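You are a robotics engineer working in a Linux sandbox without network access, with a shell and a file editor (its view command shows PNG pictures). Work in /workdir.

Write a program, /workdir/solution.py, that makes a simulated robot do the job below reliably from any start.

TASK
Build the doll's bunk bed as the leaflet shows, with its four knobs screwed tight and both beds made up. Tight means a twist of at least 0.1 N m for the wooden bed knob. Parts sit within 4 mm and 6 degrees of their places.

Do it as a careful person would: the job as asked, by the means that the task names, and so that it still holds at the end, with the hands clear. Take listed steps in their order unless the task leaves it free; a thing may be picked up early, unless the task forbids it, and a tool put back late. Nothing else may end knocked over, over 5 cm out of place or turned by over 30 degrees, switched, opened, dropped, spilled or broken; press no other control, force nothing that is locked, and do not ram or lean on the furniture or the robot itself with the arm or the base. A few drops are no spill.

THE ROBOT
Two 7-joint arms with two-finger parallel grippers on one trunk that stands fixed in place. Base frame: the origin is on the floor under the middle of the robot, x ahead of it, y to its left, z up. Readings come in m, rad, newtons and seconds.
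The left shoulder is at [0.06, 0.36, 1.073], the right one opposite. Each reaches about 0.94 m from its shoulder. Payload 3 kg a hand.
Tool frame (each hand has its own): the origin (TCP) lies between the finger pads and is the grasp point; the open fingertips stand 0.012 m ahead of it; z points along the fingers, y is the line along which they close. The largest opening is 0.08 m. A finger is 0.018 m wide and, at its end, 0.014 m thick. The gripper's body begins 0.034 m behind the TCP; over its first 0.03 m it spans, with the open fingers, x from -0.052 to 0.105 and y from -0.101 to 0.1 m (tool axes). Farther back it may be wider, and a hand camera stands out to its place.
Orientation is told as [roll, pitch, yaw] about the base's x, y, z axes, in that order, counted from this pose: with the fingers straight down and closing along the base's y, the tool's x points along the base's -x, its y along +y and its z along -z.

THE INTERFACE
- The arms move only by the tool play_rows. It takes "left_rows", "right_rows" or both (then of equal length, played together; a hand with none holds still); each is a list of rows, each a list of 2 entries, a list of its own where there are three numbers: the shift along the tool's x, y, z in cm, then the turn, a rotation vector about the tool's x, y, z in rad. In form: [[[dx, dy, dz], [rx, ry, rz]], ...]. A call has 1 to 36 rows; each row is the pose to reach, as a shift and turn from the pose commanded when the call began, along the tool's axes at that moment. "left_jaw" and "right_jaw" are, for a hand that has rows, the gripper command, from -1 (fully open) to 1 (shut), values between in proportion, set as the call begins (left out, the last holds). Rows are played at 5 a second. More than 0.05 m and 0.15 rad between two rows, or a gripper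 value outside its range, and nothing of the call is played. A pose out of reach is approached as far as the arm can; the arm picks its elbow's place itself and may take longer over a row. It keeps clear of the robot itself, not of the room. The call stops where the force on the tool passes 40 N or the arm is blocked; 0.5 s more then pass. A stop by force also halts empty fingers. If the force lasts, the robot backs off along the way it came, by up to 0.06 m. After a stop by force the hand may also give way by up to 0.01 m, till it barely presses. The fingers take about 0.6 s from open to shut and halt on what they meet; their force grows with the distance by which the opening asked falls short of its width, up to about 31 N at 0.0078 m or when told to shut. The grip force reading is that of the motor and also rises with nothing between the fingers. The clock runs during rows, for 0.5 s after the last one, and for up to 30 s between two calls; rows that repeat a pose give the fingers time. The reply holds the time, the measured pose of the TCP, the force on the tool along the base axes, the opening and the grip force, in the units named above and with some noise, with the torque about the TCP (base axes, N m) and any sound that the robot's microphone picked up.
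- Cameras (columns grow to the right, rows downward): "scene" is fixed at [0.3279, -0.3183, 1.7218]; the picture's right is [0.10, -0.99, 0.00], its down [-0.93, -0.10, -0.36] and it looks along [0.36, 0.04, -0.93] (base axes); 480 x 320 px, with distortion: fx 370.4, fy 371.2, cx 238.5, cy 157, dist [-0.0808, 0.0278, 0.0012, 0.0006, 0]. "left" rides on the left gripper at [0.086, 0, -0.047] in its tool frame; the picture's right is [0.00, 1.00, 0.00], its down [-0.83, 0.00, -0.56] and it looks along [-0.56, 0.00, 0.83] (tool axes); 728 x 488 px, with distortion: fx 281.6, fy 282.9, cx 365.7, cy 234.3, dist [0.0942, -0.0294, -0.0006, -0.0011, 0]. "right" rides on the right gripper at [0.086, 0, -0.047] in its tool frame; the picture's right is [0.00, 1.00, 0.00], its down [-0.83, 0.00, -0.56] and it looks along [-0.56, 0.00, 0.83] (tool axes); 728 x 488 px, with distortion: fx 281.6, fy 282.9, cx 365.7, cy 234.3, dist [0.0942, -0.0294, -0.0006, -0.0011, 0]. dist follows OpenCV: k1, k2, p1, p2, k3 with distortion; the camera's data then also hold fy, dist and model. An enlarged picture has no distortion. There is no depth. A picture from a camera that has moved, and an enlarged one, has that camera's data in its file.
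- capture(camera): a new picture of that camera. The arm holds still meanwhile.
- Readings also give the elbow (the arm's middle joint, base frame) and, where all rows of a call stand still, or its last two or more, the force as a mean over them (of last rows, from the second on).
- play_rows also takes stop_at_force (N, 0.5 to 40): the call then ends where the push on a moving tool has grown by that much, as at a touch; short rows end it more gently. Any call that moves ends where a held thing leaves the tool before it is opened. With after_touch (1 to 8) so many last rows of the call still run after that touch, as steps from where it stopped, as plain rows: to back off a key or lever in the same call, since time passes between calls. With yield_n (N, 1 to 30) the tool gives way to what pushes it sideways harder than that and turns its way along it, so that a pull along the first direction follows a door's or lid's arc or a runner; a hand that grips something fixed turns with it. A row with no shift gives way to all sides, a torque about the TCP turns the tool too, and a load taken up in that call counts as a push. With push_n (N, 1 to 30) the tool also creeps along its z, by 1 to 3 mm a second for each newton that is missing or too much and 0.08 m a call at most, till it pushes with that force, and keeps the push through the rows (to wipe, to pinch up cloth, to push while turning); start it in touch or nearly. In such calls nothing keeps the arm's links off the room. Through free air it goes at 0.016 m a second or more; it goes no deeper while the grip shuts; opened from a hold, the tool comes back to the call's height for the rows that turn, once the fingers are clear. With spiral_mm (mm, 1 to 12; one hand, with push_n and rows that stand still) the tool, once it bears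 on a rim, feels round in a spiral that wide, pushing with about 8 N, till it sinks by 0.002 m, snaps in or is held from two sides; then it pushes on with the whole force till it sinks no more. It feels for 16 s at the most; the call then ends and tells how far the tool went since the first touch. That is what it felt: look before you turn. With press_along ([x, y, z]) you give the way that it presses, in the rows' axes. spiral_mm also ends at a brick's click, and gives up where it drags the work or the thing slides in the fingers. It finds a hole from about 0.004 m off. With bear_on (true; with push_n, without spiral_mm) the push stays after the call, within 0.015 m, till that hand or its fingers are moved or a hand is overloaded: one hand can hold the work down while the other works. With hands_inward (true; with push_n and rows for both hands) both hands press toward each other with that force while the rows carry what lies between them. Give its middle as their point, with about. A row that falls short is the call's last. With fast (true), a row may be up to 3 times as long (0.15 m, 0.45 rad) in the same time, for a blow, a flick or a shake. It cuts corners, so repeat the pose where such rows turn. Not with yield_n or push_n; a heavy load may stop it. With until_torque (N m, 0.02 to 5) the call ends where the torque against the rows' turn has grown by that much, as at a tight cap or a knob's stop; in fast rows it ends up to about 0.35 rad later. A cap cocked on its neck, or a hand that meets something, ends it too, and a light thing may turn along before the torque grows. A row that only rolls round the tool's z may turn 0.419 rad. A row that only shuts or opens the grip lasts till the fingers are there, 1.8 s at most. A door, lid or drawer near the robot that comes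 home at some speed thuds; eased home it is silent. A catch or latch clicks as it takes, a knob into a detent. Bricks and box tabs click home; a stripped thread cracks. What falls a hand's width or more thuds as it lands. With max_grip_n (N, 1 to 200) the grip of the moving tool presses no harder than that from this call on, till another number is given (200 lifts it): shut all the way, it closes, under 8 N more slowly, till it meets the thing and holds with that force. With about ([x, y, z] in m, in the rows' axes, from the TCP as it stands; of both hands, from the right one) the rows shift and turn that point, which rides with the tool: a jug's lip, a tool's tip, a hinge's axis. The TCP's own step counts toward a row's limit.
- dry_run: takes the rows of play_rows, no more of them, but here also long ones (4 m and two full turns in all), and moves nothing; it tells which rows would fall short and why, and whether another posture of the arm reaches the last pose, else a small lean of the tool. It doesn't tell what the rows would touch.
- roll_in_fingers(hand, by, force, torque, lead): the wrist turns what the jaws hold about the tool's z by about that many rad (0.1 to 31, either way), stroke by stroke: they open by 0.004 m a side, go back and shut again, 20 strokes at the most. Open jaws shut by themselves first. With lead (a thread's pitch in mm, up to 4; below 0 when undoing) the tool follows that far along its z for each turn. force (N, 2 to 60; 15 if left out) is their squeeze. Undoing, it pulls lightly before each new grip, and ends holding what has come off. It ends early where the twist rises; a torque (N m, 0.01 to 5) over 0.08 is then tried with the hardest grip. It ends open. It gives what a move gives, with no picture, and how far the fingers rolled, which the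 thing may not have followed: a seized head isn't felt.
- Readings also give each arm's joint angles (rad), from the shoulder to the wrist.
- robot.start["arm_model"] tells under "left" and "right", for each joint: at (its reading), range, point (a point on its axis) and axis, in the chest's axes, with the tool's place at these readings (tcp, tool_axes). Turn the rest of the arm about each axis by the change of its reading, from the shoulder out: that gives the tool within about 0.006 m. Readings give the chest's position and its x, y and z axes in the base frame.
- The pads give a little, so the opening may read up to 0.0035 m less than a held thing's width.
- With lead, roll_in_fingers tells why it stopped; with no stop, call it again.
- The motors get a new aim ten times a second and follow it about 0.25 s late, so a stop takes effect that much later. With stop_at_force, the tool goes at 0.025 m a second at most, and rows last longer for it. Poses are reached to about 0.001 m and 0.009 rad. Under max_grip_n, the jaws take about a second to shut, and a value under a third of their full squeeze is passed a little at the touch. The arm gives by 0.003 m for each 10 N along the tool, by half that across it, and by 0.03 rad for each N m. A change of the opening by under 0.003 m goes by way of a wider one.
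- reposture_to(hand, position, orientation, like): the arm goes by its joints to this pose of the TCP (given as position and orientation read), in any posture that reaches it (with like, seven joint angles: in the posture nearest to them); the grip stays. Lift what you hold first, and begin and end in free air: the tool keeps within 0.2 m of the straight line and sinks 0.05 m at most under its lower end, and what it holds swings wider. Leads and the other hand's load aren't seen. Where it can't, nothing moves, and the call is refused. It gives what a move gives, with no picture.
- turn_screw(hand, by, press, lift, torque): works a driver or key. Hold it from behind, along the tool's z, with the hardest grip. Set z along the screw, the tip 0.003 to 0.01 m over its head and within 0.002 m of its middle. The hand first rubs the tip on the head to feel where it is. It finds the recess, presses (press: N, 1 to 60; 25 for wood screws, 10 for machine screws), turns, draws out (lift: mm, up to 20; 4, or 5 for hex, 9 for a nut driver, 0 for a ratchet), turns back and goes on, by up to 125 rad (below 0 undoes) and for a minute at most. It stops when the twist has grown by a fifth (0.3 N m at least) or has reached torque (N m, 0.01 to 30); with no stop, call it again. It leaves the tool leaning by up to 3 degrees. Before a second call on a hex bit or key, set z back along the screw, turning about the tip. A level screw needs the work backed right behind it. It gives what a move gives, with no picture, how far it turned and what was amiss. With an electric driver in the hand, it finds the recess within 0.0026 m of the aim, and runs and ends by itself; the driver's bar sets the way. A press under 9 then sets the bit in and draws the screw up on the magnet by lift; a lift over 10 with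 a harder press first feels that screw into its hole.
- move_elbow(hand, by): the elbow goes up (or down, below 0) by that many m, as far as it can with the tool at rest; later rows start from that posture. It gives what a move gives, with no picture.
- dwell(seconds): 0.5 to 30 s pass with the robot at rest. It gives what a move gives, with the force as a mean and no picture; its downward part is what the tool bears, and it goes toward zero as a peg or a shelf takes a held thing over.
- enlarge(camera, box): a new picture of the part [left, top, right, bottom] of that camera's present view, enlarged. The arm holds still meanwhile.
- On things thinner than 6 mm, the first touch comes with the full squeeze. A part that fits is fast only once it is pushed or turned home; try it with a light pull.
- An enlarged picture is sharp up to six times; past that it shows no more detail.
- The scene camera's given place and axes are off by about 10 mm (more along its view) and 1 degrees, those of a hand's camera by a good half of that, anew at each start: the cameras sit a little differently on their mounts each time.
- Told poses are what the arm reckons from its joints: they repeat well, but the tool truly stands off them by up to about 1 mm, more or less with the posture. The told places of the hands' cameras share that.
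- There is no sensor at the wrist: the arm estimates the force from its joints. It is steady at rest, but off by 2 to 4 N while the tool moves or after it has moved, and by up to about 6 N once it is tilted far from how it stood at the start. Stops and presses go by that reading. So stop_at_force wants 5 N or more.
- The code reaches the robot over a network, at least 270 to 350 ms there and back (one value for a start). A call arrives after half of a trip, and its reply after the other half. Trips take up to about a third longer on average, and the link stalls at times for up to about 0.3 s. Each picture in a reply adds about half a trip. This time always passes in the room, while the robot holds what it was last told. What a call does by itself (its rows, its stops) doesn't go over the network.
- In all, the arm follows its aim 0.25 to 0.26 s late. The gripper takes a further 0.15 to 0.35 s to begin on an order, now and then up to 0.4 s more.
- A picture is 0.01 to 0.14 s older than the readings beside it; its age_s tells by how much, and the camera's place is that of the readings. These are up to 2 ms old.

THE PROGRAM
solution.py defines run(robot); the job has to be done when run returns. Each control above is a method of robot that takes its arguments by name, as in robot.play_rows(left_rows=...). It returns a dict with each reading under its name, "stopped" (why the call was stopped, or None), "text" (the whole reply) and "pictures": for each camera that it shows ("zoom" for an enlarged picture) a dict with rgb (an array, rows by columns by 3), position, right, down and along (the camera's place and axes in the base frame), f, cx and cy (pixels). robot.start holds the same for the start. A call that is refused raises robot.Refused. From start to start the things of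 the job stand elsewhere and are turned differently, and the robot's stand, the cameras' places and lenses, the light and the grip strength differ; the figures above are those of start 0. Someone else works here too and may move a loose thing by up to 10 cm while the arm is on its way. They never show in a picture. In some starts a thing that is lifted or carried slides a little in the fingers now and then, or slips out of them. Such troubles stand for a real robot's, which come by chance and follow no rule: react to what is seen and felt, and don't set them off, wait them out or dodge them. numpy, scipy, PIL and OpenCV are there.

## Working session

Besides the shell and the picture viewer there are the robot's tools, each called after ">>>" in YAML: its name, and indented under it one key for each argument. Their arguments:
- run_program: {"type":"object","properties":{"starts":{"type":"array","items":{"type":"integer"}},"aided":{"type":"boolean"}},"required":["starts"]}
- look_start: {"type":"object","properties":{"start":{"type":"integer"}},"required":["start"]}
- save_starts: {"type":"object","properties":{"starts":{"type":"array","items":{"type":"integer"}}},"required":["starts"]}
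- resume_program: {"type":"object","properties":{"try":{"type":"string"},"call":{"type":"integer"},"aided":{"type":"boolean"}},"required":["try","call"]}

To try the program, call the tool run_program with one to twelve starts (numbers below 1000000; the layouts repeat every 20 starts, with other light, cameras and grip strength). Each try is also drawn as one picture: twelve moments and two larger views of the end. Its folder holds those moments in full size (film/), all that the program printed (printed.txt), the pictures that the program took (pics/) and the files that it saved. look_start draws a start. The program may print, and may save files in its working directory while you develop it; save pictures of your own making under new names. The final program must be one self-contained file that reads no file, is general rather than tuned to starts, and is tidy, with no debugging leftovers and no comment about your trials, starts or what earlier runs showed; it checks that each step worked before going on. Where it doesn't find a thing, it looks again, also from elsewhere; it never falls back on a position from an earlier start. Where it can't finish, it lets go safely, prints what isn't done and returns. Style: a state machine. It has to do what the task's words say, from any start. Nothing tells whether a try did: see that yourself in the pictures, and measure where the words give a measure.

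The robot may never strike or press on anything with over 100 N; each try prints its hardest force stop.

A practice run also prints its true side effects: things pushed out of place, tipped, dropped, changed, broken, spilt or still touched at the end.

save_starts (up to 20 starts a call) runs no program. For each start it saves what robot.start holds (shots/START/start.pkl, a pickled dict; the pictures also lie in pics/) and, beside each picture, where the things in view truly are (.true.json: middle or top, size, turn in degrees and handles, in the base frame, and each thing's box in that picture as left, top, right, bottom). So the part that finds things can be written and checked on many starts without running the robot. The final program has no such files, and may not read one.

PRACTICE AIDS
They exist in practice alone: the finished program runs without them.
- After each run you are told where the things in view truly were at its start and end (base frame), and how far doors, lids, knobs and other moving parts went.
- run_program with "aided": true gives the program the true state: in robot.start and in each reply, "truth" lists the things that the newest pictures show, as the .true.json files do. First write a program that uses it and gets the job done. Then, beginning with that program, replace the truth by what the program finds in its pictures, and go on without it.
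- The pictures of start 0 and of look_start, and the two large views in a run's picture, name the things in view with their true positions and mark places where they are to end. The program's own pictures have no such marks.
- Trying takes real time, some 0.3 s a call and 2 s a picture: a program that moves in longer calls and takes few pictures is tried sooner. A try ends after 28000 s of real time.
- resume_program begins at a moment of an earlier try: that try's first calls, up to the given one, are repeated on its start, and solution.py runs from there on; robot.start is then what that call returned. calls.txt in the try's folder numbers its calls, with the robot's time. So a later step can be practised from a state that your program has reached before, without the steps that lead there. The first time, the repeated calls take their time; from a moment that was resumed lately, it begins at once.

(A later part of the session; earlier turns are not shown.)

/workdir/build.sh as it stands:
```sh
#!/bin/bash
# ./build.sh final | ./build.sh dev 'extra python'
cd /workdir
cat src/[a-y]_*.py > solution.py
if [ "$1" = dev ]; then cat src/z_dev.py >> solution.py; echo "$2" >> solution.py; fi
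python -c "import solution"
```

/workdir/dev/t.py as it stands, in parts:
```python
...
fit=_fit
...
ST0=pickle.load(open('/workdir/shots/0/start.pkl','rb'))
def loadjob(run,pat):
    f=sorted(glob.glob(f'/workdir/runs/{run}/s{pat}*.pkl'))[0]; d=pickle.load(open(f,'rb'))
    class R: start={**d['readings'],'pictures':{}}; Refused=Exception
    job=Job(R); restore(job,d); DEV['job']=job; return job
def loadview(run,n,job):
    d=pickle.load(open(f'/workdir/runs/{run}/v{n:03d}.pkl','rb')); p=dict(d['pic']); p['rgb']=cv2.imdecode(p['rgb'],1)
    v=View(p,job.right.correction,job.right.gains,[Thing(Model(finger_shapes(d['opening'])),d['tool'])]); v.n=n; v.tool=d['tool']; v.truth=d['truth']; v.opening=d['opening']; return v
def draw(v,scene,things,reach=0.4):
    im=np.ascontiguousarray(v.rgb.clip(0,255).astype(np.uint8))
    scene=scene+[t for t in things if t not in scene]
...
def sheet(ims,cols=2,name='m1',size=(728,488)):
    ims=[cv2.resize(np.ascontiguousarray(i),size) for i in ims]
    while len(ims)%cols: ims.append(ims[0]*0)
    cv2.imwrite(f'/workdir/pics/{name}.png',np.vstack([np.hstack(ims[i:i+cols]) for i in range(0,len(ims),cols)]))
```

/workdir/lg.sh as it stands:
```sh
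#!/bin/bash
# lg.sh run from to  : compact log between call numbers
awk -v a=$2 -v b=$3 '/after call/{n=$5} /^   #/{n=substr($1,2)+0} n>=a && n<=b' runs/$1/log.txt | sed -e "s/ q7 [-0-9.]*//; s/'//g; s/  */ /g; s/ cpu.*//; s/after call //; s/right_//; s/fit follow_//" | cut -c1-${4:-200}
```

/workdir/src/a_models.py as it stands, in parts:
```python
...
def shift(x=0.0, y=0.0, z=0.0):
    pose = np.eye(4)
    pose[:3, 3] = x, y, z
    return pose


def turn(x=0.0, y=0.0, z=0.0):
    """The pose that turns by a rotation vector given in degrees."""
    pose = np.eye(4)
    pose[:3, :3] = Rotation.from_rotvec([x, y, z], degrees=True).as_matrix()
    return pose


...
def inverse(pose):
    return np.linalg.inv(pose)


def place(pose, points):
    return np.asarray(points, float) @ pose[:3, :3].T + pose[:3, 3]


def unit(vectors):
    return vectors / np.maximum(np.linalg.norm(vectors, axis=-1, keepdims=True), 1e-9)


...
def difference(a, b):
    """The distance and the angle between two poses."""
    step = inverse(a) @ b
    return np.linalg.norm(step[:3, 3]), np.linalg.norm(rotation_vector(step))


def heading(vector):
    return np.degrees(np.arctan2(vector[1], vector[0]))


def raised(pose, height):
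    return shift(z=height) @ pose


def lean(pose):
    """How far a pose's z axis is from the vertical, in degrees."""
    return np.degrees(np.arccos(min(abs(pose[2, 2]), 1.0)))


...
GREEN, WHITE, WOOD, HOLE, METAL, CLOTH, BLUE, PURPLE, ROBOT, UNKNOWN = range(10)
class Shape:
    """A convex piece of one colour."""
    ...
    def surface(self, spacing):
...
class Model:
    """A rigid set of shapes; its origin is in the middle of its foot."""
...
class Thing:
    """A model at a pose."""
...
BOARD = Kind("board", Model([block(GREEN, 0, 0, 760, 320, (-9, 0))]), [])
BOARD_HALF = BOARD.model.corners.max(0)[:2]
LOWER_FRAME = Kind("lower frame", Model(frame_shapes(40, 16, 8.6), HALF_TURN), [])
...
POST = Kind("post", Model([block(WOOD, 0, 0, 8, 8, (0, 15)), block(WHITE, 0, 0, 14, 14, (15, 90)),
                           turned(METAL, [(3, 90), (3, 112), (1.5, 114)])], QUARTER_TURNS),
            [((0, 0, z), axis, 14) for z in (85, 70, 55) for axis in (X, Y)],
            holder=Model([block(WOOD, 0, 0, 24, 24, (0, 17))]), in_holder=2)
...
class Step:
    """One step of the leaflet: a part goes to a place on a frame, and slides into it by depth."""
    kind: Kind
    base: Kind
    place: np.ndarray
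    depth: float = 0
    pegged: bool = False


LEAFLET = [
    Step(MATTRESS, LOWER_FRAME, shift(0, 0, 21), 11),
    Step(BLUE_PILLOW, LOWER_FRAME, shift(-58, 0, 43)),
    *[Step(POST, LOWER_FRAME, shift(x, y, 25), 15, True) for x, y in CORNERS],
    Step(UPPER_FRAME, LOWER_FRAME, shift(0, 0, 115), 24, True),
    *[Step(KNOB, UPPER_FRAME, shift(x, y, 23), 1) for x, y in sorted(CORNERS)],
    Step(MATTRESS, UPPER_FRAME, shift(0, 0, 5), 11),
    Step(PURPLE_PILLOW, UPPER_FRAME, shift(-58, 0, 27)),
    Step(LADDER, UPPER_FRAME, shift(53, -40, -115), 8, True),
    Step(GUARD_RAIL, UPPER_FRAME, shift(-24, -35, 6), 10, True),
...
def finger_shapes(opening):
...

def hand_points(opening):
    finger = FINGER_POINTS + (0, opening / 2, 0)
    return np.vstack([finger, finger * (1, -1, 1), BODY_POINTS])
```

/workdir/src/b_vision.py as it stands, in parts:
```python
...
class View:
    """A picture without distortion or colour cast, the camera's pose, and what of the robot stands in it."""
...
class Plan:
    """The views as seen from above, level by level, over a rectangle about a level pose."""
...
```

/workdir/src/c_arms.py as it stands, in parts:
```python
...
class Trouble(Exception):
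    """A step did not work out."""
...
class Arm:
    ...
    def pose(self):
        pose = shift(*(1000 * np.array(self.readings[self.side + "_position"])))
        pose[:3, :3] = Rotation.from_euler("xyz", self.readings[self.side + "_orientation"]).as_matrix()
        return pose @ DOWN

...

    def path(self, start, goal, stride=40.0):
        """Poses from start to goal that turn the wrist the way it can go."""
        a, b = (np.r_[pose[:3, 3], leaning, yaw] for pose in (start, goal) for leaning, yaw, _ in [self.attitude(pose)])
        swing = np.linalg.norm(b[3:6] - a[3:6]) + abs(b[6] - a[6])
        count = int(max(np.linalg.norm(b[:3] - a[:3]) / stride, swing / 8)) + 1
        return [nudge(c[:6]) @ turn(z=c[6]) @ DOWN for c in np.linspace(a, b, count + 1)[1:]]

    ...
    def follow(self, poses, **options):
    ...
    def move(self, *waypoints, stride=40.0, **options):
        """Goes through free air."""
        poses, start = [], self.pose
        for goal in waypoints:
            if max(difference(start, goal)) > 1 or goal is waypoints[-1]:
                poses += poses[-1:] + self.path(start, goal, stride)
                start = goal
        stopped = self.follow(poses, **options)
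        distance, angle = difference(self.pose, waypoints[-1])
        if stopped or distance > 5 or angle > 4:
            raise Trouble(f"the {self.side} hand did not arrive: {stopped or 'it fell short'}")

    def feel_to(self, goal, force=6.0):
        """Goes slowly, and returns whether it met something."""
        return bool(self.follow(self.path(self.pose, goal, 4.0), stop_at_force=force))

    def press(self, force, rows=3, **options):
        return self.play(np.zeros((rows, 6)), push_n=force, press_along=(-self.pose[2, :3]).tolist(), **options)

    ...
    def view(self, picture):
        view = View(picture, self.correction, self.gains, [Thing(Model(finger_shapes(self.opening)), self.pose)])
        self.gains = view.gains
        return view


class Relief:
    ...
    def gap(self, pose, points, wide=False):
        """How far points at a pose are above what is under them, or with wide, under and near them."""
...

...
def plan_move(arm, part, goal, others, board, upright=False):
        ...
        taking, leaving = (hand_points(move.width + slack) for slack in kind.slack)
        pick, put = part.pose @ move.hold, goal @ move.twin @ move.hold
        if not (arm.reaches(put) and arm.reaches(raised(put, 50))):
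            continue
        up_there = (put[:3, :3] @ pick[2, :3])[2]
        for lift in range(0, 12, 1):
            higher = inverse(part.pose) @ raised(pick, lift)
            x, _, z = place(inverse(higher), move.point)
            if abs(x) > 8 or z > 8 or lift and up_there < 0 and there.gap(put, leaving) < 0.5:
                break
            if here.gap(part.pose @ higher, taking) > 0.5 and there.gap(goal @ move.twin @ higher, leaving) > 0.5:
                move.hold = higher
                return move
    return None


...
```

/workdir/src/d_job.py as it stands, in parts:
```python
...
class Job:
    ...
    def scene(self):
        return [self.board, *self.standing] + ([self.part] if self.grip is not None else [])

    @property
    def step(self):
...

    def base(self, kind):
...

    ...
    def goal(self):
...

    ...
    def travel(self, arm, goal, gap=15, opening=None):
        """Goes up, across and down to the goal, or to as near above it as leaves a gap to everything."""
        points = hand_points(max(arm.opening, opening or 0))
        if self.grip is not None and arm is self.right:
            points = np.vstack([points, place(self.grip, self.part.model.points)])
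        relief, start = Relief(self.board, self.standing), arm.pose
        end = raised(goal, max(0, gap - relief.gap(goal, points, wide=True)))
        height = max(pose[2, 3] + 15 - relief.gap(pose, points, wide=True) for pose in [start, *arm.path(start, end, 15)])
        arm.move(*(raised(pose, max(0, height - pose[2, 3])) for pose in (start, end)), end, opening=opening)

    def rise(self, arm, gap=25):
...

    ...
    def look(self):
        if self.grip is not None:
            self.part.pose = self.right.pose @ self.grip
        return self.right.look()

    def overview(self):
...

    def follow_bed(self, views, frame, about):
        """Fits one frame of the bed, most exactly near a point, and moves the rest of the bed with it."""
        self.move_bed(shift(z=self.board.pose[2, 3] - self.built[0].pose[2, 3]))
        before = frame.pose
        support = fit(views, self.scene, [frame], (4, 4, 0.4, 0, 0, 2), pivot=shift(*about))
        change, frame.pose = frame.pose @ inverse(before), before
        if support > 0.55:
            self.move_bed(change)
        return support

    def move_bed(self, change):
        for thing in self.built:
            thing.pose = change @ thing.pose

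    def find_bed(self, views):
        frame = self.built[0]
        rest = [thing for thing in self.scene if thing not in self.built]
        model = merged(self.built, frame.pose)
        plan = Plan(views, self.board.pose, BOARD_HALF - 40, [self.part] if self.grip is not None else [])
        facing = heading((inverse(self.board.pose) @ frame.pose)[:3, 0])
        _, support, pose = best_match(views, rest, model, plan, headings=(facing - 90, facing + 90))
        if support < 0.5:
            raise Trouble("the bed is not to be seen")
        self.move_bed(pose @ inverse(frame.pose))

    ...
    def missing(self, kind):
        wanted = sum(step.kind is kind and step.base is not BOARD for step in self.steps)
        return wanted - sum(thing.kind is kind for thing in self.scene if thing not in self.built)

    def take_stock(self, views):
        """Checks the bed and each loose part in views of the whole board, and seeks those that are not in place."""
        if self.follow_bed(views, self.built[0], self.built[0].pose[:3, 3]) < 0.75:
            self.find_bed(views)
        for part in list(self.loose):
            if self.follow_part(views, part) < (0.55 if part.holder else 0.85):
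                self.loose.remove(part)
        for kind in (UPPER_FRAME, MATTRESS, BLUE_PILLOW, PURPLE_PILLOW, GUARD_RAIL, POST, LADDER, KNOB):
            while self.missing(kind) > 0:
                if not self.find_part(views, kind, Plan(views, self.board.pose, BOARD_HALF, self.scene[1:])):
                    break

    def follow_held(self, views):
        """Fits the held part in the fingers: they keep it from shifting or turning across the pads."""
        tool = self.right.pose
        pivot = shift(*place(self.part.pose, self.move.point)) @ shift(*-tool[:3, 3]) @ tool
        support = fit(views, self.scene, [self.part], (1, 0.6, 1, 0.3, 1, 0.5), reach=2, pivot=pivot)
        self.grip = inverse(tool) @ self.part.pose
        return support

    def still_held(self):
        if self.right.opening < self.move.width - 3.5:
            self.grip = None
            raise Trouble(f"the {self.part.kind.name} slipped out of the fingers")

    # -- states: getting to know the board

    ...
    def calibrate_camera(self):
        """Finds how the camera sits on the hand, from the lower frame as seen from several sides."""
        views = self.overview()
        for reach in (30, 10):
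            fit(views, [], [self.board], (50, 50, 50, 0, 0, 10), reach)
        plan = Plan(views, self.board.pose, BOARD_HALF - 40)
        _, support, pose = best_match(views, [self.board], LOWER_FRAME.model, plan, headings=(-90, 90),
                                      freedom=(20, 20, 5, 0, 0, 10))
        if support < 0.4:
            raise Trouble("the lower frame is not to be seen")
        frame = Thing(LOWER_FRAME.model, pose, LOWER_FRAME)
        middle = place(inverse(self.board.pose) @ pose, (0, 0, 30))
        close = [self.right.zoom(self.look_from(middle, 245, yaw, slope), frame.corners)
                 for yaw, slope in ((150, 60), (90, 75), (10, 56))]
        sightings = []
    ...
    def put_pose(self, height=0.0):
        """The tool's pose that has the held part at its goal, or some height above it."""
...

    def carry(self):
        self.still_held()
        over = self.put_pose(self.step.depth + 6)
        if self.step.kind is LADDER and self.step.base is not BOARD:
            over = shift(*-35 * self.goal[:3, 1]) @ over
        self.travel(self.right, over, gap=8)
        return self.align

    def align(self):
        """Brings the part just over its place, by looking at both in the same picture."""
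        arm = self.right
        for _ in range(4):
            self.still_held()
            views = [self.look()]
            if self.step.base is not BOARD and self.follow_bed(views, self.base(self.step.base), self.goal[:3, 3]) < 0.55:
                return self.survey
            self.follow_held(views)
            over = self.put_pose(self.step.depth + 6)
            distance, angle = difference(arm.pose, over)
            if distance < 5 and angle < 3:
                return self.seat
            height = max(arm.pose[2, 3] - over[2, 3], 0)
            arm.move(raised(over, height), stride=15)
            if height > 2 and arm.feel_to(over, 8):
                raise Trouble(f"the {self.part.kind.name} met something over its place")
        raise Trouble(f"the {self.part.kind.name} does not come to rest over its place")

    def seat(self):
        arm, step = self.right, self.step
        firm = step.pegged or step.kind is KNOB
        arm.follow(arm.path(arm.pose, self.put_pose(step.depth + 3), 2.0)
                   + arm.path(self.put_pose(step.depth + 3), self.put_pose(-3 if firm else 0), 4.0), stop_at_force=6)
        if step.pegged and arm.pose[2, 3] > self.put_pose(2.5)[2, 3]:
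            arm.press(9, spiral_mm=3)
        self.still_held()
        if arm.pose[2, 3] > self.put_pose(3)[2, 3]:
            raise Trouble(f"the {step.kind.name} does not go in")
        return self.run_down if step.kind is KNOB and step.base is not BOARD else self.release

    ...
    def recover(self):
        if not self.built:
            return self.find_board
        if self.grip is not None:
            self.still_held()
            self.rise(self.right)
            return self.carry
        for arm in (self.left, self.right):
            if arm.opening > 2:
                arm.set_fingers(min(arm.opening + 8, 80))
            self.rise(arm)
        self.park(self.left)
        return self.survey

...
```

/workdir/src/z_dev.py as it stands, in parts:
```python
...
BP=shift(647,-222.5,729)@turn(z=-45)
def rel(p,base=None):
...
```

```bash
cd /workdir; cat > dev/q2.py <<'E'
exec(open('/workdir/dev/t.py').read())
def fk(read,side):
    m=ST0['arm_model'][side]; T=np.eye(4); out=[]
    for q,at,p,a in zip(read[side+'_joint angles'],m['at'],m['point'],m['axis']):
        p=1000*np.array(p); a=np.array(a); out.append((place(T,p)+(0,0,1073),T[:3,:3]@a))
        T=T@shift(*p)@turn(*(a*np.degrees(q-at)))@shift(*-p)
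    return out
for f in sorted(glob.glob('runs/015_start3/s*_release.pkl')+glob.glob('runs/015_start3/s*_carry.pkl')):
    job=loadjob('015_start3',os.path.basename(f)[1:-4]); a=job.right; J=fk(a.readings,'right'); pose=a.pose
    W=J[5][0]; a6=J[5][1]
    fl=place(pose,(0,0,-207)); z=pose[:3,2]
    d=fl-a.shoulder; dist=np.linalg.norm(d)
    fa=-J[4][1]
    r=unit(-d-(-d@z)*z)
    print(os.path.basename(f),'lean',round(lean(pose)),'W',rel(shift(*W))[:3].round(0),'est',rel(shift(*(fl+88*r)))[:3].round(0),'a6',a6@BP[:3,:3],'est',np.cross(z,r)@BP[:3,:3],'forearm',fa@BP[:3,:3])
E
python dev/q2.py
```

```text
s023_carry.pkl lean 0 W [174. -85. 258.] est [160. -73. 258.] a6 [-0.82  0.58  0.  ] est [-0.68  0.74  0.  ] forearm [-0.45 -0.64  0.63]
s029_release.pkl lean 0 W [-19. -55. 251.] est [-45. -45. 251.] a6 [-0.98  0.21  0.  ] est [-0.86  0.5   0.  ] forearm [-0.12 -0.57  0.81]
s038_carry.pkl lean 23 W [227. -89. 216.] est [212. -76. 209.] a6 [-0.79  0.51 -0.34] est [-0.65  0.7  -0.28] forearm [-0.61 -0.57  0.55]
s041_release.pkl lean 24 W [-109.  -50.  261.] est [-160.  -56.  238.] a6 [-0.83 -0.41 -0.38] est [-0.89  0.21 -0.4 ] forearm [-0.17 -0.46  0.87]
s050_carry.pkl lean 0 W [-174.   29.  323.] est [-183.   31.  323.] a6 [-0.99  0.14 -0.  ] est [-0.97  0.24 -0.  ] forearm [-0.09 -0.65  0.75]
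s056_release.pkl lean 0 W [ 42.  -7. 315.] est [ 37.  -4. 315.] a6 [-0.86  0.51 -0.  ] est [-0.82  0.57 -0.  ] forearm [-0.38 -0.64  0.67]
s065_carry.pkl lean 0 W [-225.   27.  323.] est [-235.   28.  322.] a6 [-1.    0.03 -0.  ] est [-0.99  0.15 -0.  ] forearm [-0.02 -0.64  0.77]
s071_release.pkl lean 1 W [-114.  -19.  314.] est [-123.  -16.  314.] a6 [-0.96  0.27  0.  ] est [-0.93  0.37  0.  ] forearm [-0.16 -0.59  0.79]
s080_carry.pkl lean 0 W [-275.   26.  323.] est [-286.   26.  323.] a6 [-1.   -0.07  0.  ] est [-1.    0.06  0.  ] forearm [ 0.05 -0.63  0.77]
s086_release.pkl lean 1 W [ 36. -80. 316.] est [ 33. -78. 316.] a6 [-0.81  0.59  0.  ] est [-0.78  0.63  0.  ] forearm [-0.38 -0.52  0.76]
s097_carry.pkl lean 0 W [-327.   28.  323.] est [-338.   27.  323.] a6 [-0.99 -0.17 -0.  ] est [-1.   -0.04 -0.  ] forearm [ 0.11 -0.63  0.77]
s104_release.pkl lean 1 W [-118.  -96.  312.] est [-125.  -94.  312.] a6 [-0.94  0.34  0.  ] est [-0.91  0.42  0.  ] forearm [-0.17 -0.47  0.87]
s113_carry.pkl lean 6 W [165. -11. 246.] est [156.  -4. 245.] a6 [-0.82  0.57 -0.08] est [-0.74  0.67 -0.07] forearm [-0.52 -0.68  0.51]
s116_release.pkl lean 6 W [-62. -96. 336.] est [-85. -87. 334.] a6 [-0.97  0.21 -0.1 ] est [-0.87  0.48 -0.09] forearm [-0.2  -0.55  0.81]
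s125_carry.pkl lean 0 W [-205.  -40.  250.] est [-236.  -40.  250.] a6 [-0.98 -0.18  0.  ] est [-0.99  0.17 -0.  ] forearm [ 0.08 -0.47  0.88]
s137_release.pkl lean 0 W [-127.  -87.  351.] est [-123.  -90.  350.] a6 [-0.89  0.46 -0.  ] est [-0.91  0.42 -0.  ] forearm [-0.27 -0.51  0.82]
s147_carry.pkl lean 0 W [-263.  -41.  250.] est [-287.  -42.  250.] a6 [-0.98 -0.21  0.  ] est [-1.    0.06 -0.  ] forearm [ 0.09 -0.43  0.9 ]
s159_release.pkl lean 0 W [-133.   -8.  351.] est [-119.  -16.  351.] a6 [-0.85  0.53  0.  ] est [-0.93  0.37 -0.  ] forearm [-0.36 -0.57  0.74]
s169_carry.pkl lean 0 W [-325.  -41.  250.] est [-337.  -42.  251.] a6 [-0.98 -0.18  0.01] est [-1.   -0.04  0.01] forearm [ 0.08 -0.41  0.91]
s181_release.pkl lean 0 W [ 13. -54. 352.] est [ 35. -79. 352.] a6 [-0.49  0.87 -0.01] est [-0.78  0.63 -0.  ] forearm [-0.68 -0.37  0.63]
s190_carry.pkl lean 12 W [-237.  -45.  235.] est [-218.  -51.  238.] a6 [-0.91  0.38 -0.18] est [-0.97  0.16 -0.2 ] forearm [-0.32 -0.35  0.88]
s198_carry.pkl lean 12 W [118. -31. 324.] est [130. -45. 324.] a6 [-0.57  0.82  0.02] est [-0.72  0.69 -0.02] forearm [-0.67 -0.48  0.57]
s204_release.pkl lean 13 W [118. -29. 198.] est [131. -45. 198.] a6 [-0.55  0.84  0.04] est [-0.72  0.69 -0.02] forearm [-0.6  -0.42  0.68]
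```

```bash
cd /workdir; python - <<'E'
p='src/a_models.py'; s=open(p).read()
s=s.replace('''

def hand_points(opening):''','''# the forearm's end, with its x towards the elbow and its z along the tool
WRIST_POINTS = Shape(ROBOT, [(88 + x + 60 * np.cos(a), y, 60 * np.sin(a) - 207) for x in (-20, 20) for y in (-60, 135)
                             for a in np.radians(range(0, 360, 30))]).surface(12.0)


def hand_points(opening):''')
open(p,'w').write(s)
p='src/c_arms.py'; s=open(p).read()
s=s.replace('''    def path(self, start''','''    def clearance(self, relief, pose, points, wide=False):
        """How far the wrist and these points of the tool are above the relief."""
        towards = heading(place(inverse(pose), self.shoulder))
        return relief.gap(pose, np.vstack([points, place(turn(z=towards), WRIST_POINTS)]), wide)

    def path(self, start''')
s=s.replace("there.gap(put, leaving) < 0.5","arm.clearance(there, put, leaving) < 0.5")
s=s.replace('''            if here.gap(part.pose @ higher, taking) > 0.5 and there.gap(goal @ move.twin @ higher, leaving) > 0.5:''','''            if (arm.clearance(here, part.pose @ higher, taking) > 0.5
                    and arm.clearance(there, goal @ move.twin @ higher, leaving) > 0.5):''')
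s=s.replace('''        stopped = self.follow(poses, **options)
        distance, angle = difference(self.pose, waypoints[-1])
        if stopped''','''        stopped = self.follow(poses, **options)
        if not stopped and max(difference(self.pose, waypoints[-1])) > 3:
            stopped = self.follow(self.path(self.pose, waypoints[-1], stride))
        distance, angle = difference(self.pose, waypoints[-1])
        if stopped''')
s=s.replace('''        view = View(picture, self.correction, self.gains, [Thing(Model(finger_shapes(self.opening)), self.pose)])
''','''        view = View(picture, self.correction, self.gains, [Thing(Model(finger_shapes(self.opening)), self.pose)])
''')
open(p,'w').write(s)
p='src/d_job.py'; s=open(p).read()
s=s.replace('''        return [self.board, *self.standing] + ([self.part] if self.grip is not None else [])
''','''        return [self.board, *self.standing]
''')
s=s.replace('''        end = raised(goal, max(0, gap - relief.gap(goal, points, wide=True)))
        height = max(pose[2, 3] + 15 - relief.gap(pose, points, wide=True) for pose in [start, *arm.path(start, end, 15)])
''','''        end = raised(goal, max(0, gap - arm.clearance(relief, goal, points, wide=True)))
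        height = max(pose[2, 3] + 15 - arm.clearance(relief, pose, points, wide=True)
                     for pose in [start, *arm.path(start, end, 15)])
''')
s=s.replace('''        if self.grip is not None:
            self.part.pose = self.right.pose @ self.grip
        return self.right.look()
''','''        view = self.right.look()
        if self.grip is not None:
            view.screens.append(Thing(self.part.model, self.right.pose @ self.grip))
        return view
''')
old=s[s.index("    def follow_bed("):s.index("    def move_bed(")]
s=s.replace(old,'''    def follow_bed(self, views, frame, about):
        """Fits one frame of the bed and the posts, most exactly near a point, and moves the rest with them."""
        self.move_bed(shift(z=self.board.pose[2, 3] - self.built[0].pose[2, 3]))
        frame_and_posts = [frame] + [thing for thing in self.built if thing.kind is POST]
        before = [thing.pose for thing in frame_and_posts]
        support = fit(views, self.scene, frame_and_posts, (4, 4, 0.4, 0, 0, 2), pivot=shift(*about))
        change = frame.pose @ inverse(before[0])
        for thing, pose in zip(frame_and_posts, before):
            thing.pose = pose
        if support > 0.55:
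            self.move_bed(change)
        return support

''')
s=s.replace("plan = Plan(views, self.board.pose, BOARD_HALF - 40, [self.part] if self.grip is not None else [])\n        facing","plan = Plan(views, self.board.pose, BOARD_HALF - 40)\n        facing")
s=s.replace('''        return wanted - sum(thing.kind is kind for thing in self.scene if thing not in self.built)
''','''        held = [self.part] if self.grip is not None else []
        return wanted - sum(part.kind is kind for part in self.loose + held)
''')
s=s.replace("Plan(views, self.board.pose, BOARD_HALF, self.scene[1:])","Plan(views, self.board.pose, BOARD_HALF, self.standing)")
old=s[s.index("    def follow_held("):s.index("    def still_held(")]
s=s.replace(old,'''    def follow_held(self, views):
        """Fits the held part in the fingers: they keep it from shifting or turning across the pads."""
        tool = self.right.pose
        self.part.pose = tool @ self.grip
        for view in views:
            view.screens.pop()
        pivot = shift(*place(self.part.pose, self.move.point)) @ shift(*-tool[:3, 3]) @ tool
        support = fit(views, self.scene, [self.part], (1, 0.6, 1, 0.3, 1, 0.5), reach=2, pivot=pivot)
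        for view in views:
            view.screens.append(Thing(self.part.model, self.part.pose))
        self.grip = inverse(tool) @ self.part.pose
        return support

''')
s=s.replace('''            if self.step.base is not BOARD and self.follow_bed(views, self.base(self.step.base), self.goal[:3, 3]) < 0.55:
                return self.survey
            self.follow_held(views)
''','''            self.follow_held(views)
            if self.step.base is not BOARD:
                if self.follow_bed(views, self.base(self.step.base), self.goal[:3, 3]) < (0.5 if self.tries else 0.6):
                    raise Trouble("the bed is not where it was")
''')
s=s.replace('''        if step.pegged and arm.pose[2, 3] > self.put_pose(2.5)[2, 3]:
            arm.press(9, spiral_mm=3)
''','''        for feeling_round in ({}, {"spiral_mm": 2.5}):
            if step.pegged and arm.pose[2, 3] > self.put_pose(2.5)[2, 3]:
                arm.press(9, rows=10, **feeling_round)
''')
s=s.replace('''            self.rise(self.right)
            return self.carry
''','''            self.rise(self.right)
            return self.survey
''')
open(p,'w').write(s)
p='dev/t.py'; s=open(p).read()
s=s.replace("v.opening=d['opening']; return v","v.opening=d['opening']\n    if job.grip is not None: v.screens.append(Thing(job.part.model,d['tool']@job.grip))\n    return v")
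open(p,'w').write(s)
E
cat > dev/q1.py <<'E'
exec(open('/workdir/dev/t.py').read())
ims=[]
for run,n in (('015_start3',114),('015_start4',111),('015_start5',107)):
    job=loadjob(run,f'{n:03d}_align'); v=loadview(run,n+1,job)
    print(job.follow_held([v]),rel(job.part.pose)); print(job.follow_bed([v],job.built[0],job.goal[:3,3]),rel(job.built[0].pose))
    im=draw(v,job.scene,[t for t in job.built if t.kind in (POST,LOWER_FRAME)]); v.screens.pop(); ims+=[im,draw(v,job.scene,[job.part])]
sheet(ims)
E
python dev/q1.py; python dev/p1.py | sed -n 7,13p
```

```text
0.8308612440191387 [  1.35  28.13 144.92  -0.21   0.12  -0.39]
0.8000000000000002 [ 2.45 27.94 -1.05  0.    0.   -0.22]
0.8130536130536129 [  0.43  29.38 145.74  -0.15   0.05  -0.15]
0.5 [ 0.94 29.5  -0.32  0.    0.   -0.38]
0.8232502965599051 [ -0.37  31.48 145.3   -0.33   0.38   0.01]
0.5 [-0.15 30.7  -0.68  0.    0.   -0.09]
upper frame [236.  60.  18.] yaw 180 lean 6 wr 89 -> [-24.  -5. 132.] yaw 180 lean 6 wr 75 0.1
knob [-220.   45.   14.] yaw 180 lean 0 wr 55 -> [-89.  -8. 152.] yaw 260 lean 0 wr 149 1.1
knob [-280.   45.   14.] yaw 180 lean 0 wr 49 -> [-89.  68. 152.] yaw 260 lean 0 wr 147 1.0
knob [-340.   45.   14.] yaw 180 lean 0 wr 43 -> [ 89.  -8. 152.] yaw 240 lean 0 wr 144 1.0
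knob [-160.   45.   14.] yaw -30 lean 18 wr -149 -> [218.  44.  14.] yaw 110 lean 18 wr 19 7.1
knob [218.  44.  14.] yaw 230 lean 0 wr 139 -> [ 89.  68. 152.] yaw 250 lean 0 wr 150 0.0
mattress [ 225. -110.   23.] yaw 180 lean 0 wr 98 -> [ -0.  30. 143.] yaw 180 lean 0 wr 75 0.1
```

View /workdir/pics/m1.png

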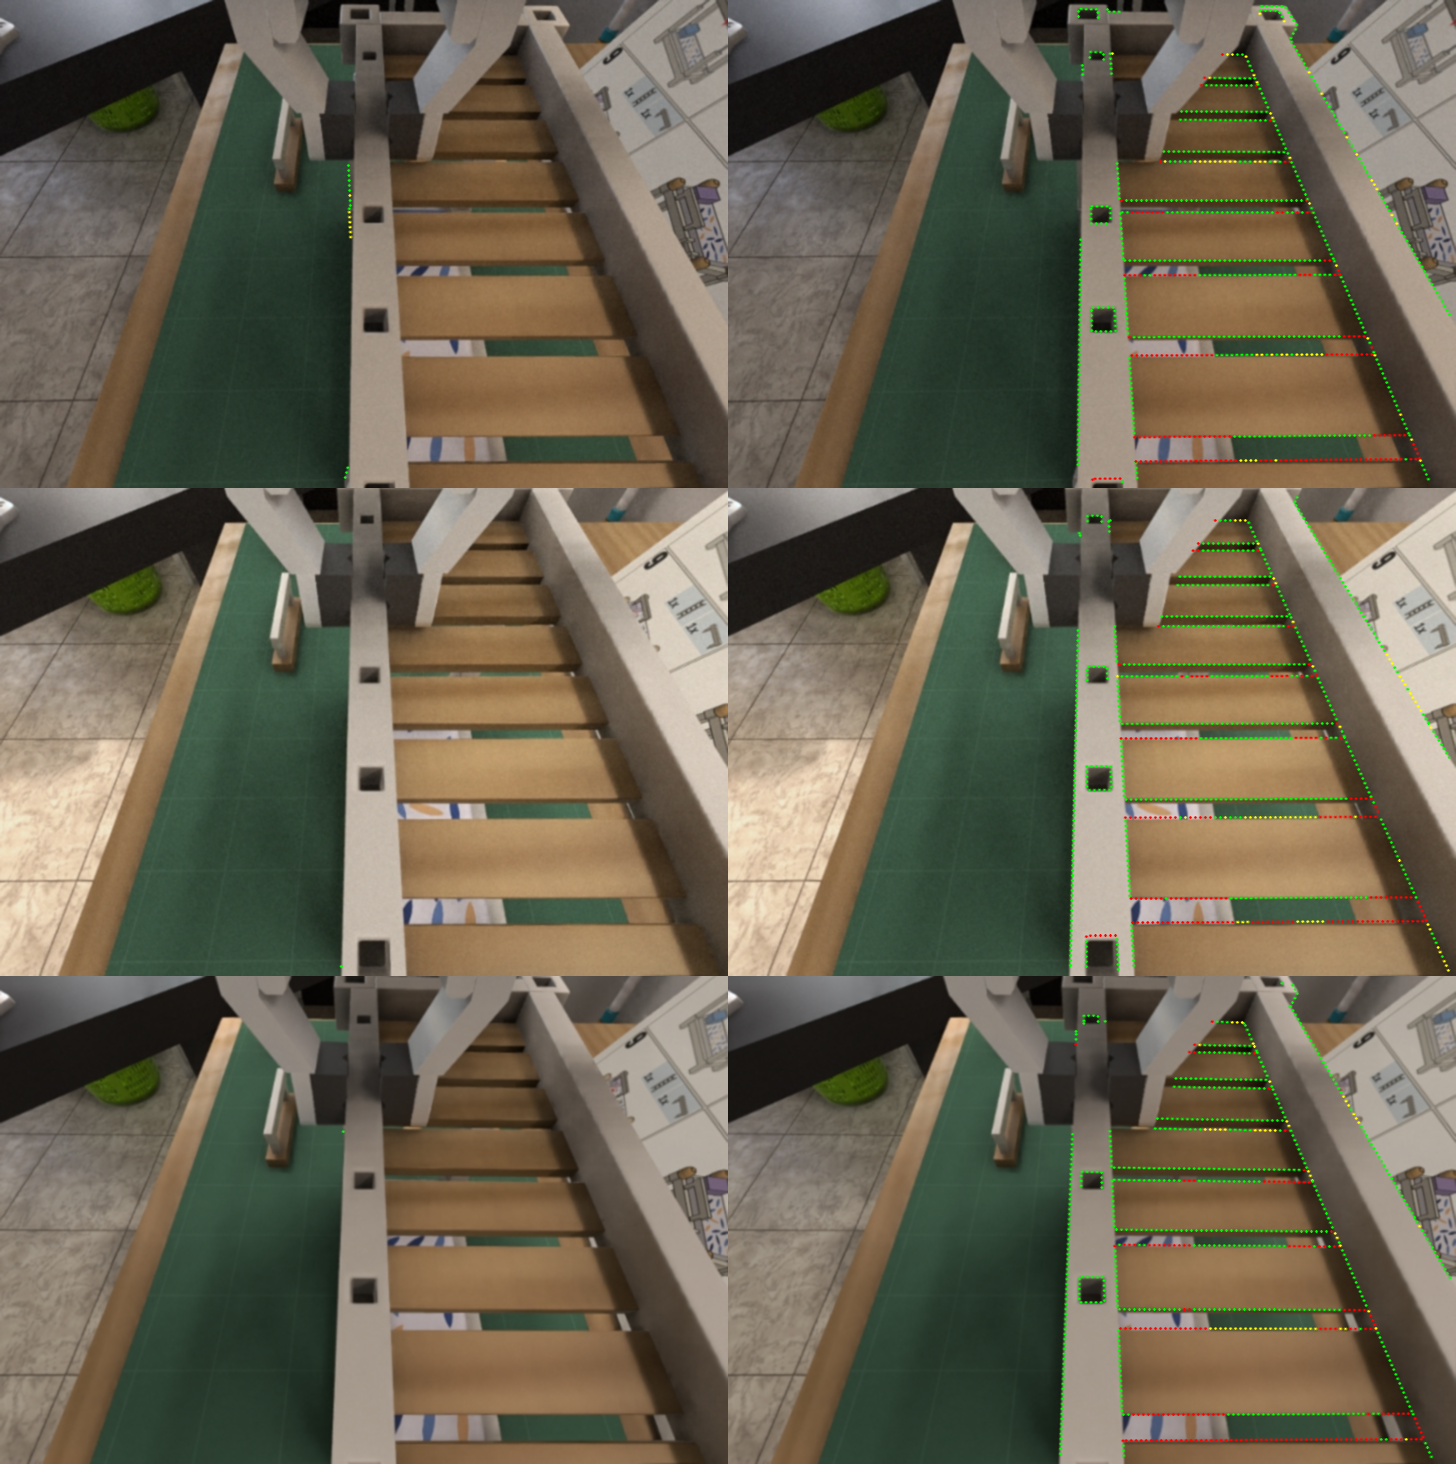

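```bash
cd /workdir; python - <<'E'
p='src/a_models.py'; s=open(p).read()
s=s.replace('''    pegged: bool = False
''','''    pegged: bool = False
    stand_off: float = 0    # how far behind its place it is first held, so that the camera sees past it
''')
s=s.replace("shift(0, 0, 21), 11)","shift(0, 0, 21), 11, stand_off=-45)").replace("shift(0, 0, 5), 11)","shift(0, 0, 5), 11, stand_off=-45)")
s=s.replace("shift(0, 0, 115), 24, True)","shift(0, 0, 115), 24, True, stand_off=45)").replace("shift(53, -40, -115), 8, True)","shift(53, -40, -115), 8, True, stand_off=-35)")
open(p,'w').write(s)
p='src/d_job.py'; s=open(p).read()
old=s[s.index("    def carry("):s.index("    def seat(")]
s=s.replace(old,'''    def carry(self):
        self.still_held()
        aside = self.step.stand_off * (-1 if self.move.point[1] > 0 else 1) * self.goal[:3, 1]
        self.travel(self.right, shift(*aside) @ self.put_pose(self.step.depth + 6), gap=8)
        return self.align

    def align(self):
        """Brings the part just over its place, by looking at both in the same picture."""
        arm, step = self.right, self.step
        for first in (True, False, False, False):
            self.still_held()
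            views = [self.look()]
            self.follow_held(views)
            if step.base is not BOARD and (first or not step.stand_off):
                if self.follow_bed(views, self.base(step.base), self.goal[:3, 3]) < (0.55 if self.tries else 0.65):
                    raise Trouble("the bed is not where it was")
            over = self.put_pose(step.depth + 6)
            distance, angle = difference(arm.pose, over)
            if distance < 5 and angle < 3:
                return self.seat
            height = max(arm.pose[2, 3] - over[2, 3], 0)
            arm.move(raised(over, height), stride=15)
            if height > 2 and arm.feel_to(over, 8):
                raise Trouble(f"the {self.part.kind.name} met something over its place")
        raise Trouble(f"the {self.part.kind.name} does not come to rest over its place")

''')
open(p,'w').write(s)
E
./build.sh dev 'STOP=lambda job,name: name in ("give_up",) or job.tries>=2 or job.right.readings["t"]>1100
RESUME="/workdir/runs/015_start3/s184_choose.pkl"'
```

```text
(no output)
```

>>> resume_program:
  try: "015_start3"
  call: 183

```text
start 3: the program ran to its end; ended at 540 s after 48 calls; force stops 0; side effects: none; picture: runs/016_start3/film.png
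truly, at the start (base frame, m): upper bunk frame middle [0.898, -0.339, 0.737], turned -45.0 degrees; bed post middle [0.488, 0.099, 0.788], turned -45.0 degrees; bed post middle [0.53, 0.057, 0.788], turned -45.0 degrees; bed post middle [0.573, 0.014, 0.788], turned -45.0 degrees; bed post middle [0.615, -0.028, 0.788], turned -45.0 degrees; doll mattress middle [0.795, -0.392, 0.74], turned -45.0 degrees; blue doll pillow middle [0.885, -0.482, 0.737], turned -45.0 degrees; doll mattress middle [0.728, -0.46, 0.74], turned -45.0 degrees; purple doll pillow middle [0.818, -0.549, 0.737], turned -45.0 degrees; guard rail middle [0.467, -0.156, 0.749], turned -45.0 degrees; bunk ladder middle [0.368, -0.064, 0.798], turned -45.0 degrees; wooden bed knob middle [0.438, 0.049, 0.739], turned -45.0 degrees; wooden bed knob middle [0.481, 0.007, 0.739], turned -45.0 degrees; wooden bed knob middle [0.523, -0.035, 0.739], turned -45.0 degrees; wooden bed knob middle [0.566, -0.078, 0.739], turned -45.0 degrees; lower bunk frame middle [0.668, -0.202, 0.749], turned -45.0 degrees
truly, at the end (base frame, m): upper bunk frame middle [0.701, -0.145, 0.852], turned -84.0 degrees; bed post middle [0.655, -0.061, 0.811], turned -84.0 degrees; bed post middle [0.673, -0.238, 0.811], turned -84.0 degrees; bed post middle [0.731, -0.053, 0.811], turned -84.0 degrees; bed post middle [0.749, -0.23, 0.811], turned -84.0 degrees; doll mattress middle [0.702, -0.146, 0.761], turned -84.0 degrees; blue doll pillow middle [0.695, -0.093, 0.78], turned -83.0 degrees; doll mattress middle [0.728, -0.46, 0.74], turned -45.0 degrees; purple doll pillow middle [0.818, -0.549, 0.737], turned -45.0 degrees; guard rail middle [0.467, -0.156, 0.749], turned -45.0 degrees; bunk ladder middle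 [0.368, -0.064, 0.798], turned -45.0 degrees; wooden bed knob middle [0.673, -0.238, 0.872], turned -65.0 degrees; wooden bed knob middle [0.731, -0.053, 0.872], turned -61.0 degrees; wooden bed knob middle [0.655, -0.061, 0.872], turned -66.0 degrees; wooden bed knob middle [0.749, -0.23, 0.873], turned -71.0 degrees; lower bunk frame middle [0.702, -0.146, 0.749], turned -84.0 degrees
check: the knob does not sit right
choose: there is no way to take the knob
t 539.0 calls 232 cpu 35
```

```bash
cd /workdir; ./lg.sh 016_start3 0 300
```

```text
== choose 184 step knob/5
== approach 184 step knob/6
 #185 t=435.6 r 14 {jaw: 0.0} [-162.3 46. 62.3] wr -107 w 40.3 F [-0.1, 0.4, 1.9] Tz -0.09 
 part knob v[186] sup 0.95 [-161.2 45.4 -1. 0. 0. 12.6] moved [ 0.8 -0.4 0. 0. 0. -0.3]
== grasp 186 step knob/6
 #187 t=437.1 r 1 {} [-161.4 45.6 51.6] wr -107 w 40.3 F [1.3, 1.2, 1.9] Tz -0.04 
 #188 t=439.5 r 8 {stop_at_force: 8} [-160.8 45.8 20. ] wr -107 w 40.3 F [1.6, 0.9, 1.4] Tz 0.02 
 #189 t=440.9 r 1 {max_grip_n: 200, jaw: 1.0} [-160.7 45.6 20. ] wr -107 w 20.9 F [0.7, 1.1, 0.5] Tz 0.05 
 #190 t=442.6 r 4 {} [-160.6 45.2 49.7] wr -107 w 20.9 F [0.0, 1.2, -0.8] Tz -0.16 
== carry 190 step knob/6
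 #191 t=447.8 r 21 {} [221.4 45.6 60.4] wr -11 w 20.5 F [1.9, 0.5, 0.0] Tz 0.0 
== align 191 step knob/6
 held knob v[192] sup 0.95 [221.1 45.6 40.3 -0.1 -0.1 79.9] moved [ 0.5 0.3 0.9 0. -0. -0. ]
 #193 t=449.3 r 1 {} [222. 46.6 60.6] wr -10 w 20.5 F [1.2, 0.8, 0.2] Tz -0.01 
 #194 t=451.9 r 9 {stop_at_force: 8} [222.2 45.3 25. ] wr -11 w 20.5 F [1.9, -0.1, 2.1] Tz -0.1 
 held knob v[195] sup 0.81 [221.7 45. 4.6 0. 0. 79.9] moved [-0.2 0.1 -0.3 0. -0. -0. ]
== seat 195 step knob/6
 #196 t=454.2 r 4 {stop_at_force: 6} [222. 45.1 19.5] wr -11 w 20.5 F [0.2, 0.6, -0.9] Tz -0.1 stopped in row 4 (right hand): the force on the tool changed by as much as was asked; the commanded pose 
== release 196 step knob/6
 #197 t=455.7 r 1 {jaw: 0.2} [221.4 45.9 19.4] wr -11 w 31.5 F [0.4, 0.5, -0.2] Tz -0.07 
 #198 t=457.7 r 6 {} [221.7 45.7 84.1] wr -11 w 31.5 F [0.6, 2.2, -0.5] Tz -0.11 
== check 198 step knob/6
== choose 198 step knob/6
== approach 198 step knob/5
 #199 t=462.1 r 17 {jaw: 0.0} [222. 45.2 57.8] wr 79 w 39.5 F [0.0, 0.5, 0.0] Tz 0.0 
 part knob v[200] sup 0.95 [220.8 46.4 -1. 0. 0. 79.9] moved [ 0.6 1. 0. 0. 0. -0.3]
== grasp 200 step knob/5
 #201 t=463.6 r 1 {} [220.7 46.3 48.5] wr 79 w 39.5 F [2.9, 1.0, 3.8] Tz 0.05 
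 #202 t=466.2 r 9 {stop_at_force: 8} [220.7 47.4 12.3] wr 79 w 39.5 F [1.3, 0.2, -0.4] Tz 0.04 
 #203 t=467.7 r 1 {max_grip_n: 200, jaw: 1.0} [220.8 47.3 12.3] wr 79 w 20.9 F [1.0, 0.9, 0.6] Tz 0.01 
 #204 t=469.3 r 4 {} [220.9 47.4 42.3] wr 79 w 20.9 F [0.2, 1.6, 1.1] Tz -0.13 
== carry 204 step knob/5
 #205 t=473.5 r 17 {} [ 91.3 63.4 158.5] wr 149 w 20.9 F [1.1, 0.8, 0.9] Tz -0.12 
== align 205 step knob/5
 held knob v[206] sup 0.79 [ 91.1 63.4 145.3 -0.3 0.2 158.4] moved [ 0.3 0.2 0.1 0. -0. 0. ]
 bed upper frame v[206] sup 0.80 [ 1.5 28.8 114. 0. 0. -2.1] moved [-0.2 0.3 0.1 0. 0. -0.3]
== seat 206 step knob/5
 #207 t=476.0 r 5 {stop_at_force: 6} [ 92.6 64. 148.5] wr 148 w 20.9 F [0.9, 1.0, 3.2] Tz -0.24 
== run_down 207 step knob/5
 #208 t=479.4 r 13 {} [ 92.7 63.4 147.3] wr -150 w 20.9 F [2.1, 2.6, 2.5] Tz -0.11 
 #209 t=483.6 r 16 {jaw: 0.2} [ 92.3 64.1 145.6] wr 150 w 31.9 F [0.0, 1.0, 2.1] Tz -0.14 
 #210 t=488.1 r 16 {jaw: 1.0} [ 92.5 63.4 145.1] wr -150 w 21.3 F [-0.5, 0.2, 1.3] Tz -0.02 
 #211 t=492.6 r 16 {jaw: 0.2} [ 91.9 63.9 144.8] wr 150 w 32.3 F [-0.5, 1.4, 1.9] Tz -0.18 
 #212 t=497.1 r 16 {jaw: 1.0} [ 92.1 63.4 143.6] wr -150 w 20.5 F [-0.6, 1.7, 0.9] Tz 0.01 
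 #213 t=501.6 r 16 {jaw: 0.2} [ 91.7 63.6 143.9] wr 150 w 31.5 F [2.4, 1.1, 0.4] Tz -0.18 
 #214 t=506.1 r 16 {jaw: 1.0} [ 91.6 63.8 142.9] wr -150 w 21.3 F [2.2, 0.4, 0.1] Tz -0.02 
 #215 t=510.5 r 16 {jaw: 0.2} [ 92.8 63.6 142.7] wr 150 w 32.3 F [1.0, 2.7, 0.2] Tz -0.15 
 #216 t=513.4 r 16 {jaw: 1.0} [ 91.1 64.2 142.8] wr 33 w 0.0 F [0.7, 1.3, 0.8] Tz 0.04 stopped in row 10 (right hand): the held thing left the tool; the commanded pose is now the measured one 
== release 216 step knob/5
 #217 t=514.8 r 1 {jaw: 0.2} [ 91.9 63.6 142.5] wr 33 w 31.9 F [1.2, 1.7, -0.6] Tz 0.06 
 #218 t=516.6 r 5 {} [ 91.6 63.5 189.3] wr 33 w 31.9 F [-0.1, 0.2, 0.4] Tz -0.04 
== check 218 step knob/5
 bed upper frame v[219] sup 0.07 [ -0.6 31.6 113.9 0. 0. -3. ] moved [-2.3 2.7 -0. 0. 0. -0.9]
 fit check knob v[219] sup 0.36 [ 91.9 63.2 131.6 0. -0.1 158. ] moved [-0.2 0.3 -1.2 -0. -0. 0.1]
TROUBLE the knob does not sit right
== recover 219 step knob/5
 #220 t=518.2 l 1 {left_jaw: -1.0} [-685.4 264.7 374. ] wr 28 w 80.2 F [0.6, -0.7, 0.1] Tz -0.1 
 #221 t=519.3 l 1 {} [-685.4 264.7 374. ] wr 28 w 80.2 F [0.7, -0.8, -0.1] Tz -0.11 
 #222 t=520.7 r 1 {jaw: 0.0} [ 91.6 63.6 189.2] wr 33 w 39.9 F [-0.7, 1.4, 0.6] Tz 0.0 
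 #223 t=521.7 r 1 {} [ 91.6 63.6 189.2] wr 33 w 39.9 F [-0.4, 2.1, 0.9] Tz -0.01 
 #224 t=522.7 l 1 {} [-685.4 264.7 374. ] wr 28 w 80.2 F [-0.1, -2.1, -0.4] Tz -0.11 
== survey 224 step knob/5
 #225 t=525.7 r 11 {} [-230.8 -9.9 300.4] wr -35 w 39.9 F [0.1, 1.4, 0.1] Tz -0.02 
 #227 t=528.7 r 8 {} [ -1.1 -9.2 301.6] wr -13 w 39.9 F [1.1, -0.5, 0.8] Tz -0.19 
 #229 t=531.4 r 7 {} [188.4 -9.6 300.4] wr 0 w 39.9 F [2.2, -0.3, 1.0] Tz -0.21 
 bed lower frame v[226, 228, 230] sup 0.03 [ 1.2 29.3 -1. 0. 0. -2.1] moved [-0.3 0.4 0. 0. 0. 0.1]
 match composite 0.47 0.87 [-18.1 94.8 -1. 0. 0. -39. ]
 part mattress v[226, 228, 230] sup 0.99 [ 224.3 -108.7 -1. 0. 0. 0.1] moved [ 0.2 -0. 0. 0. 0. -0. ]
 part purple pillow v[226, 228, 230] sup 0.89 [ 351.2 -108.3 -1. -0. -0. -180. ] moved [-0. 0.1 0. 0. 0. -0. ]
 part guard rail v[226, 228, 230] sup 0.97 [-176.1 -79.6 1. 0. 0. 0.1] moved [-0.1 -0. 0. 0. 0. -0.1]
 part ladder v[226, 228, 230] sup 0.94 [-311.4 -84.9 -1. 0. 0. -0.5] moved [0.1 0.2 0. 0. 0. 0.1]
 part knob v[226, 228, 230] sup 0.23 [ 91.8 62.7 131.6 0. -0.1 158. ] moved [-0.1 0.5 0. 0. -0. 0. ]
 match knob 0.33 0.57 [136.5 164.3 -1. 0. 0. 13.5]
 #231 t=539.0 r 14 {} [-149.8 61.2 245.7] wr -98 w 39.9 F [0.9, 2.9, 0.7] Tz 0.08 
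 bed lower frame v[226, 228, 230, 232] sup 0.91 [-16.8 94.7 -1. 0. 0. -39. ] moved [ 1.1 0.8 0. 0. 0. -0. ]
 part mattress v[226, 228, 230, 232] sup 0.97 [ 224.4 -108.7 -1. 0. 0. 0.1] moved [ 0. -0. 0. 0. 0. 0.]
 part purple pillow v[226, 228, 230, 232] sup 0.89 [ 351.2 -108.3 -1. -0. -0. -179.9] moved [-0. 0. 0. 0. 0. 0.1]
 part guard rail v[226, 228, 230, 232] sup 0.96 [-176.2 -79.5 1. 0. 0. -0. ] moved [-0.2 0.1 0. 0. 0. -0.1]
 part ladder v[226, 228, 230, 232] sup 0.94 [-311.3 -84.8 -1. 0. 0. -0.4] moved [0. 0.1 0. 0. 0. 0. ]
 match knob 0.38 0.67 [139.6 170.8 -1. 0. 0. 13.3]
 part knob v[226, 228, 230, 232] sup 0.67 [139.6 171.2 -1. 0. 0. 13.3] moved [ 0.2 0.3 0. 0. 0. -0.1]
== choose 232 step knob/5
TROUBLE there is no way to take the knob
== recover 232 step knob/5
```

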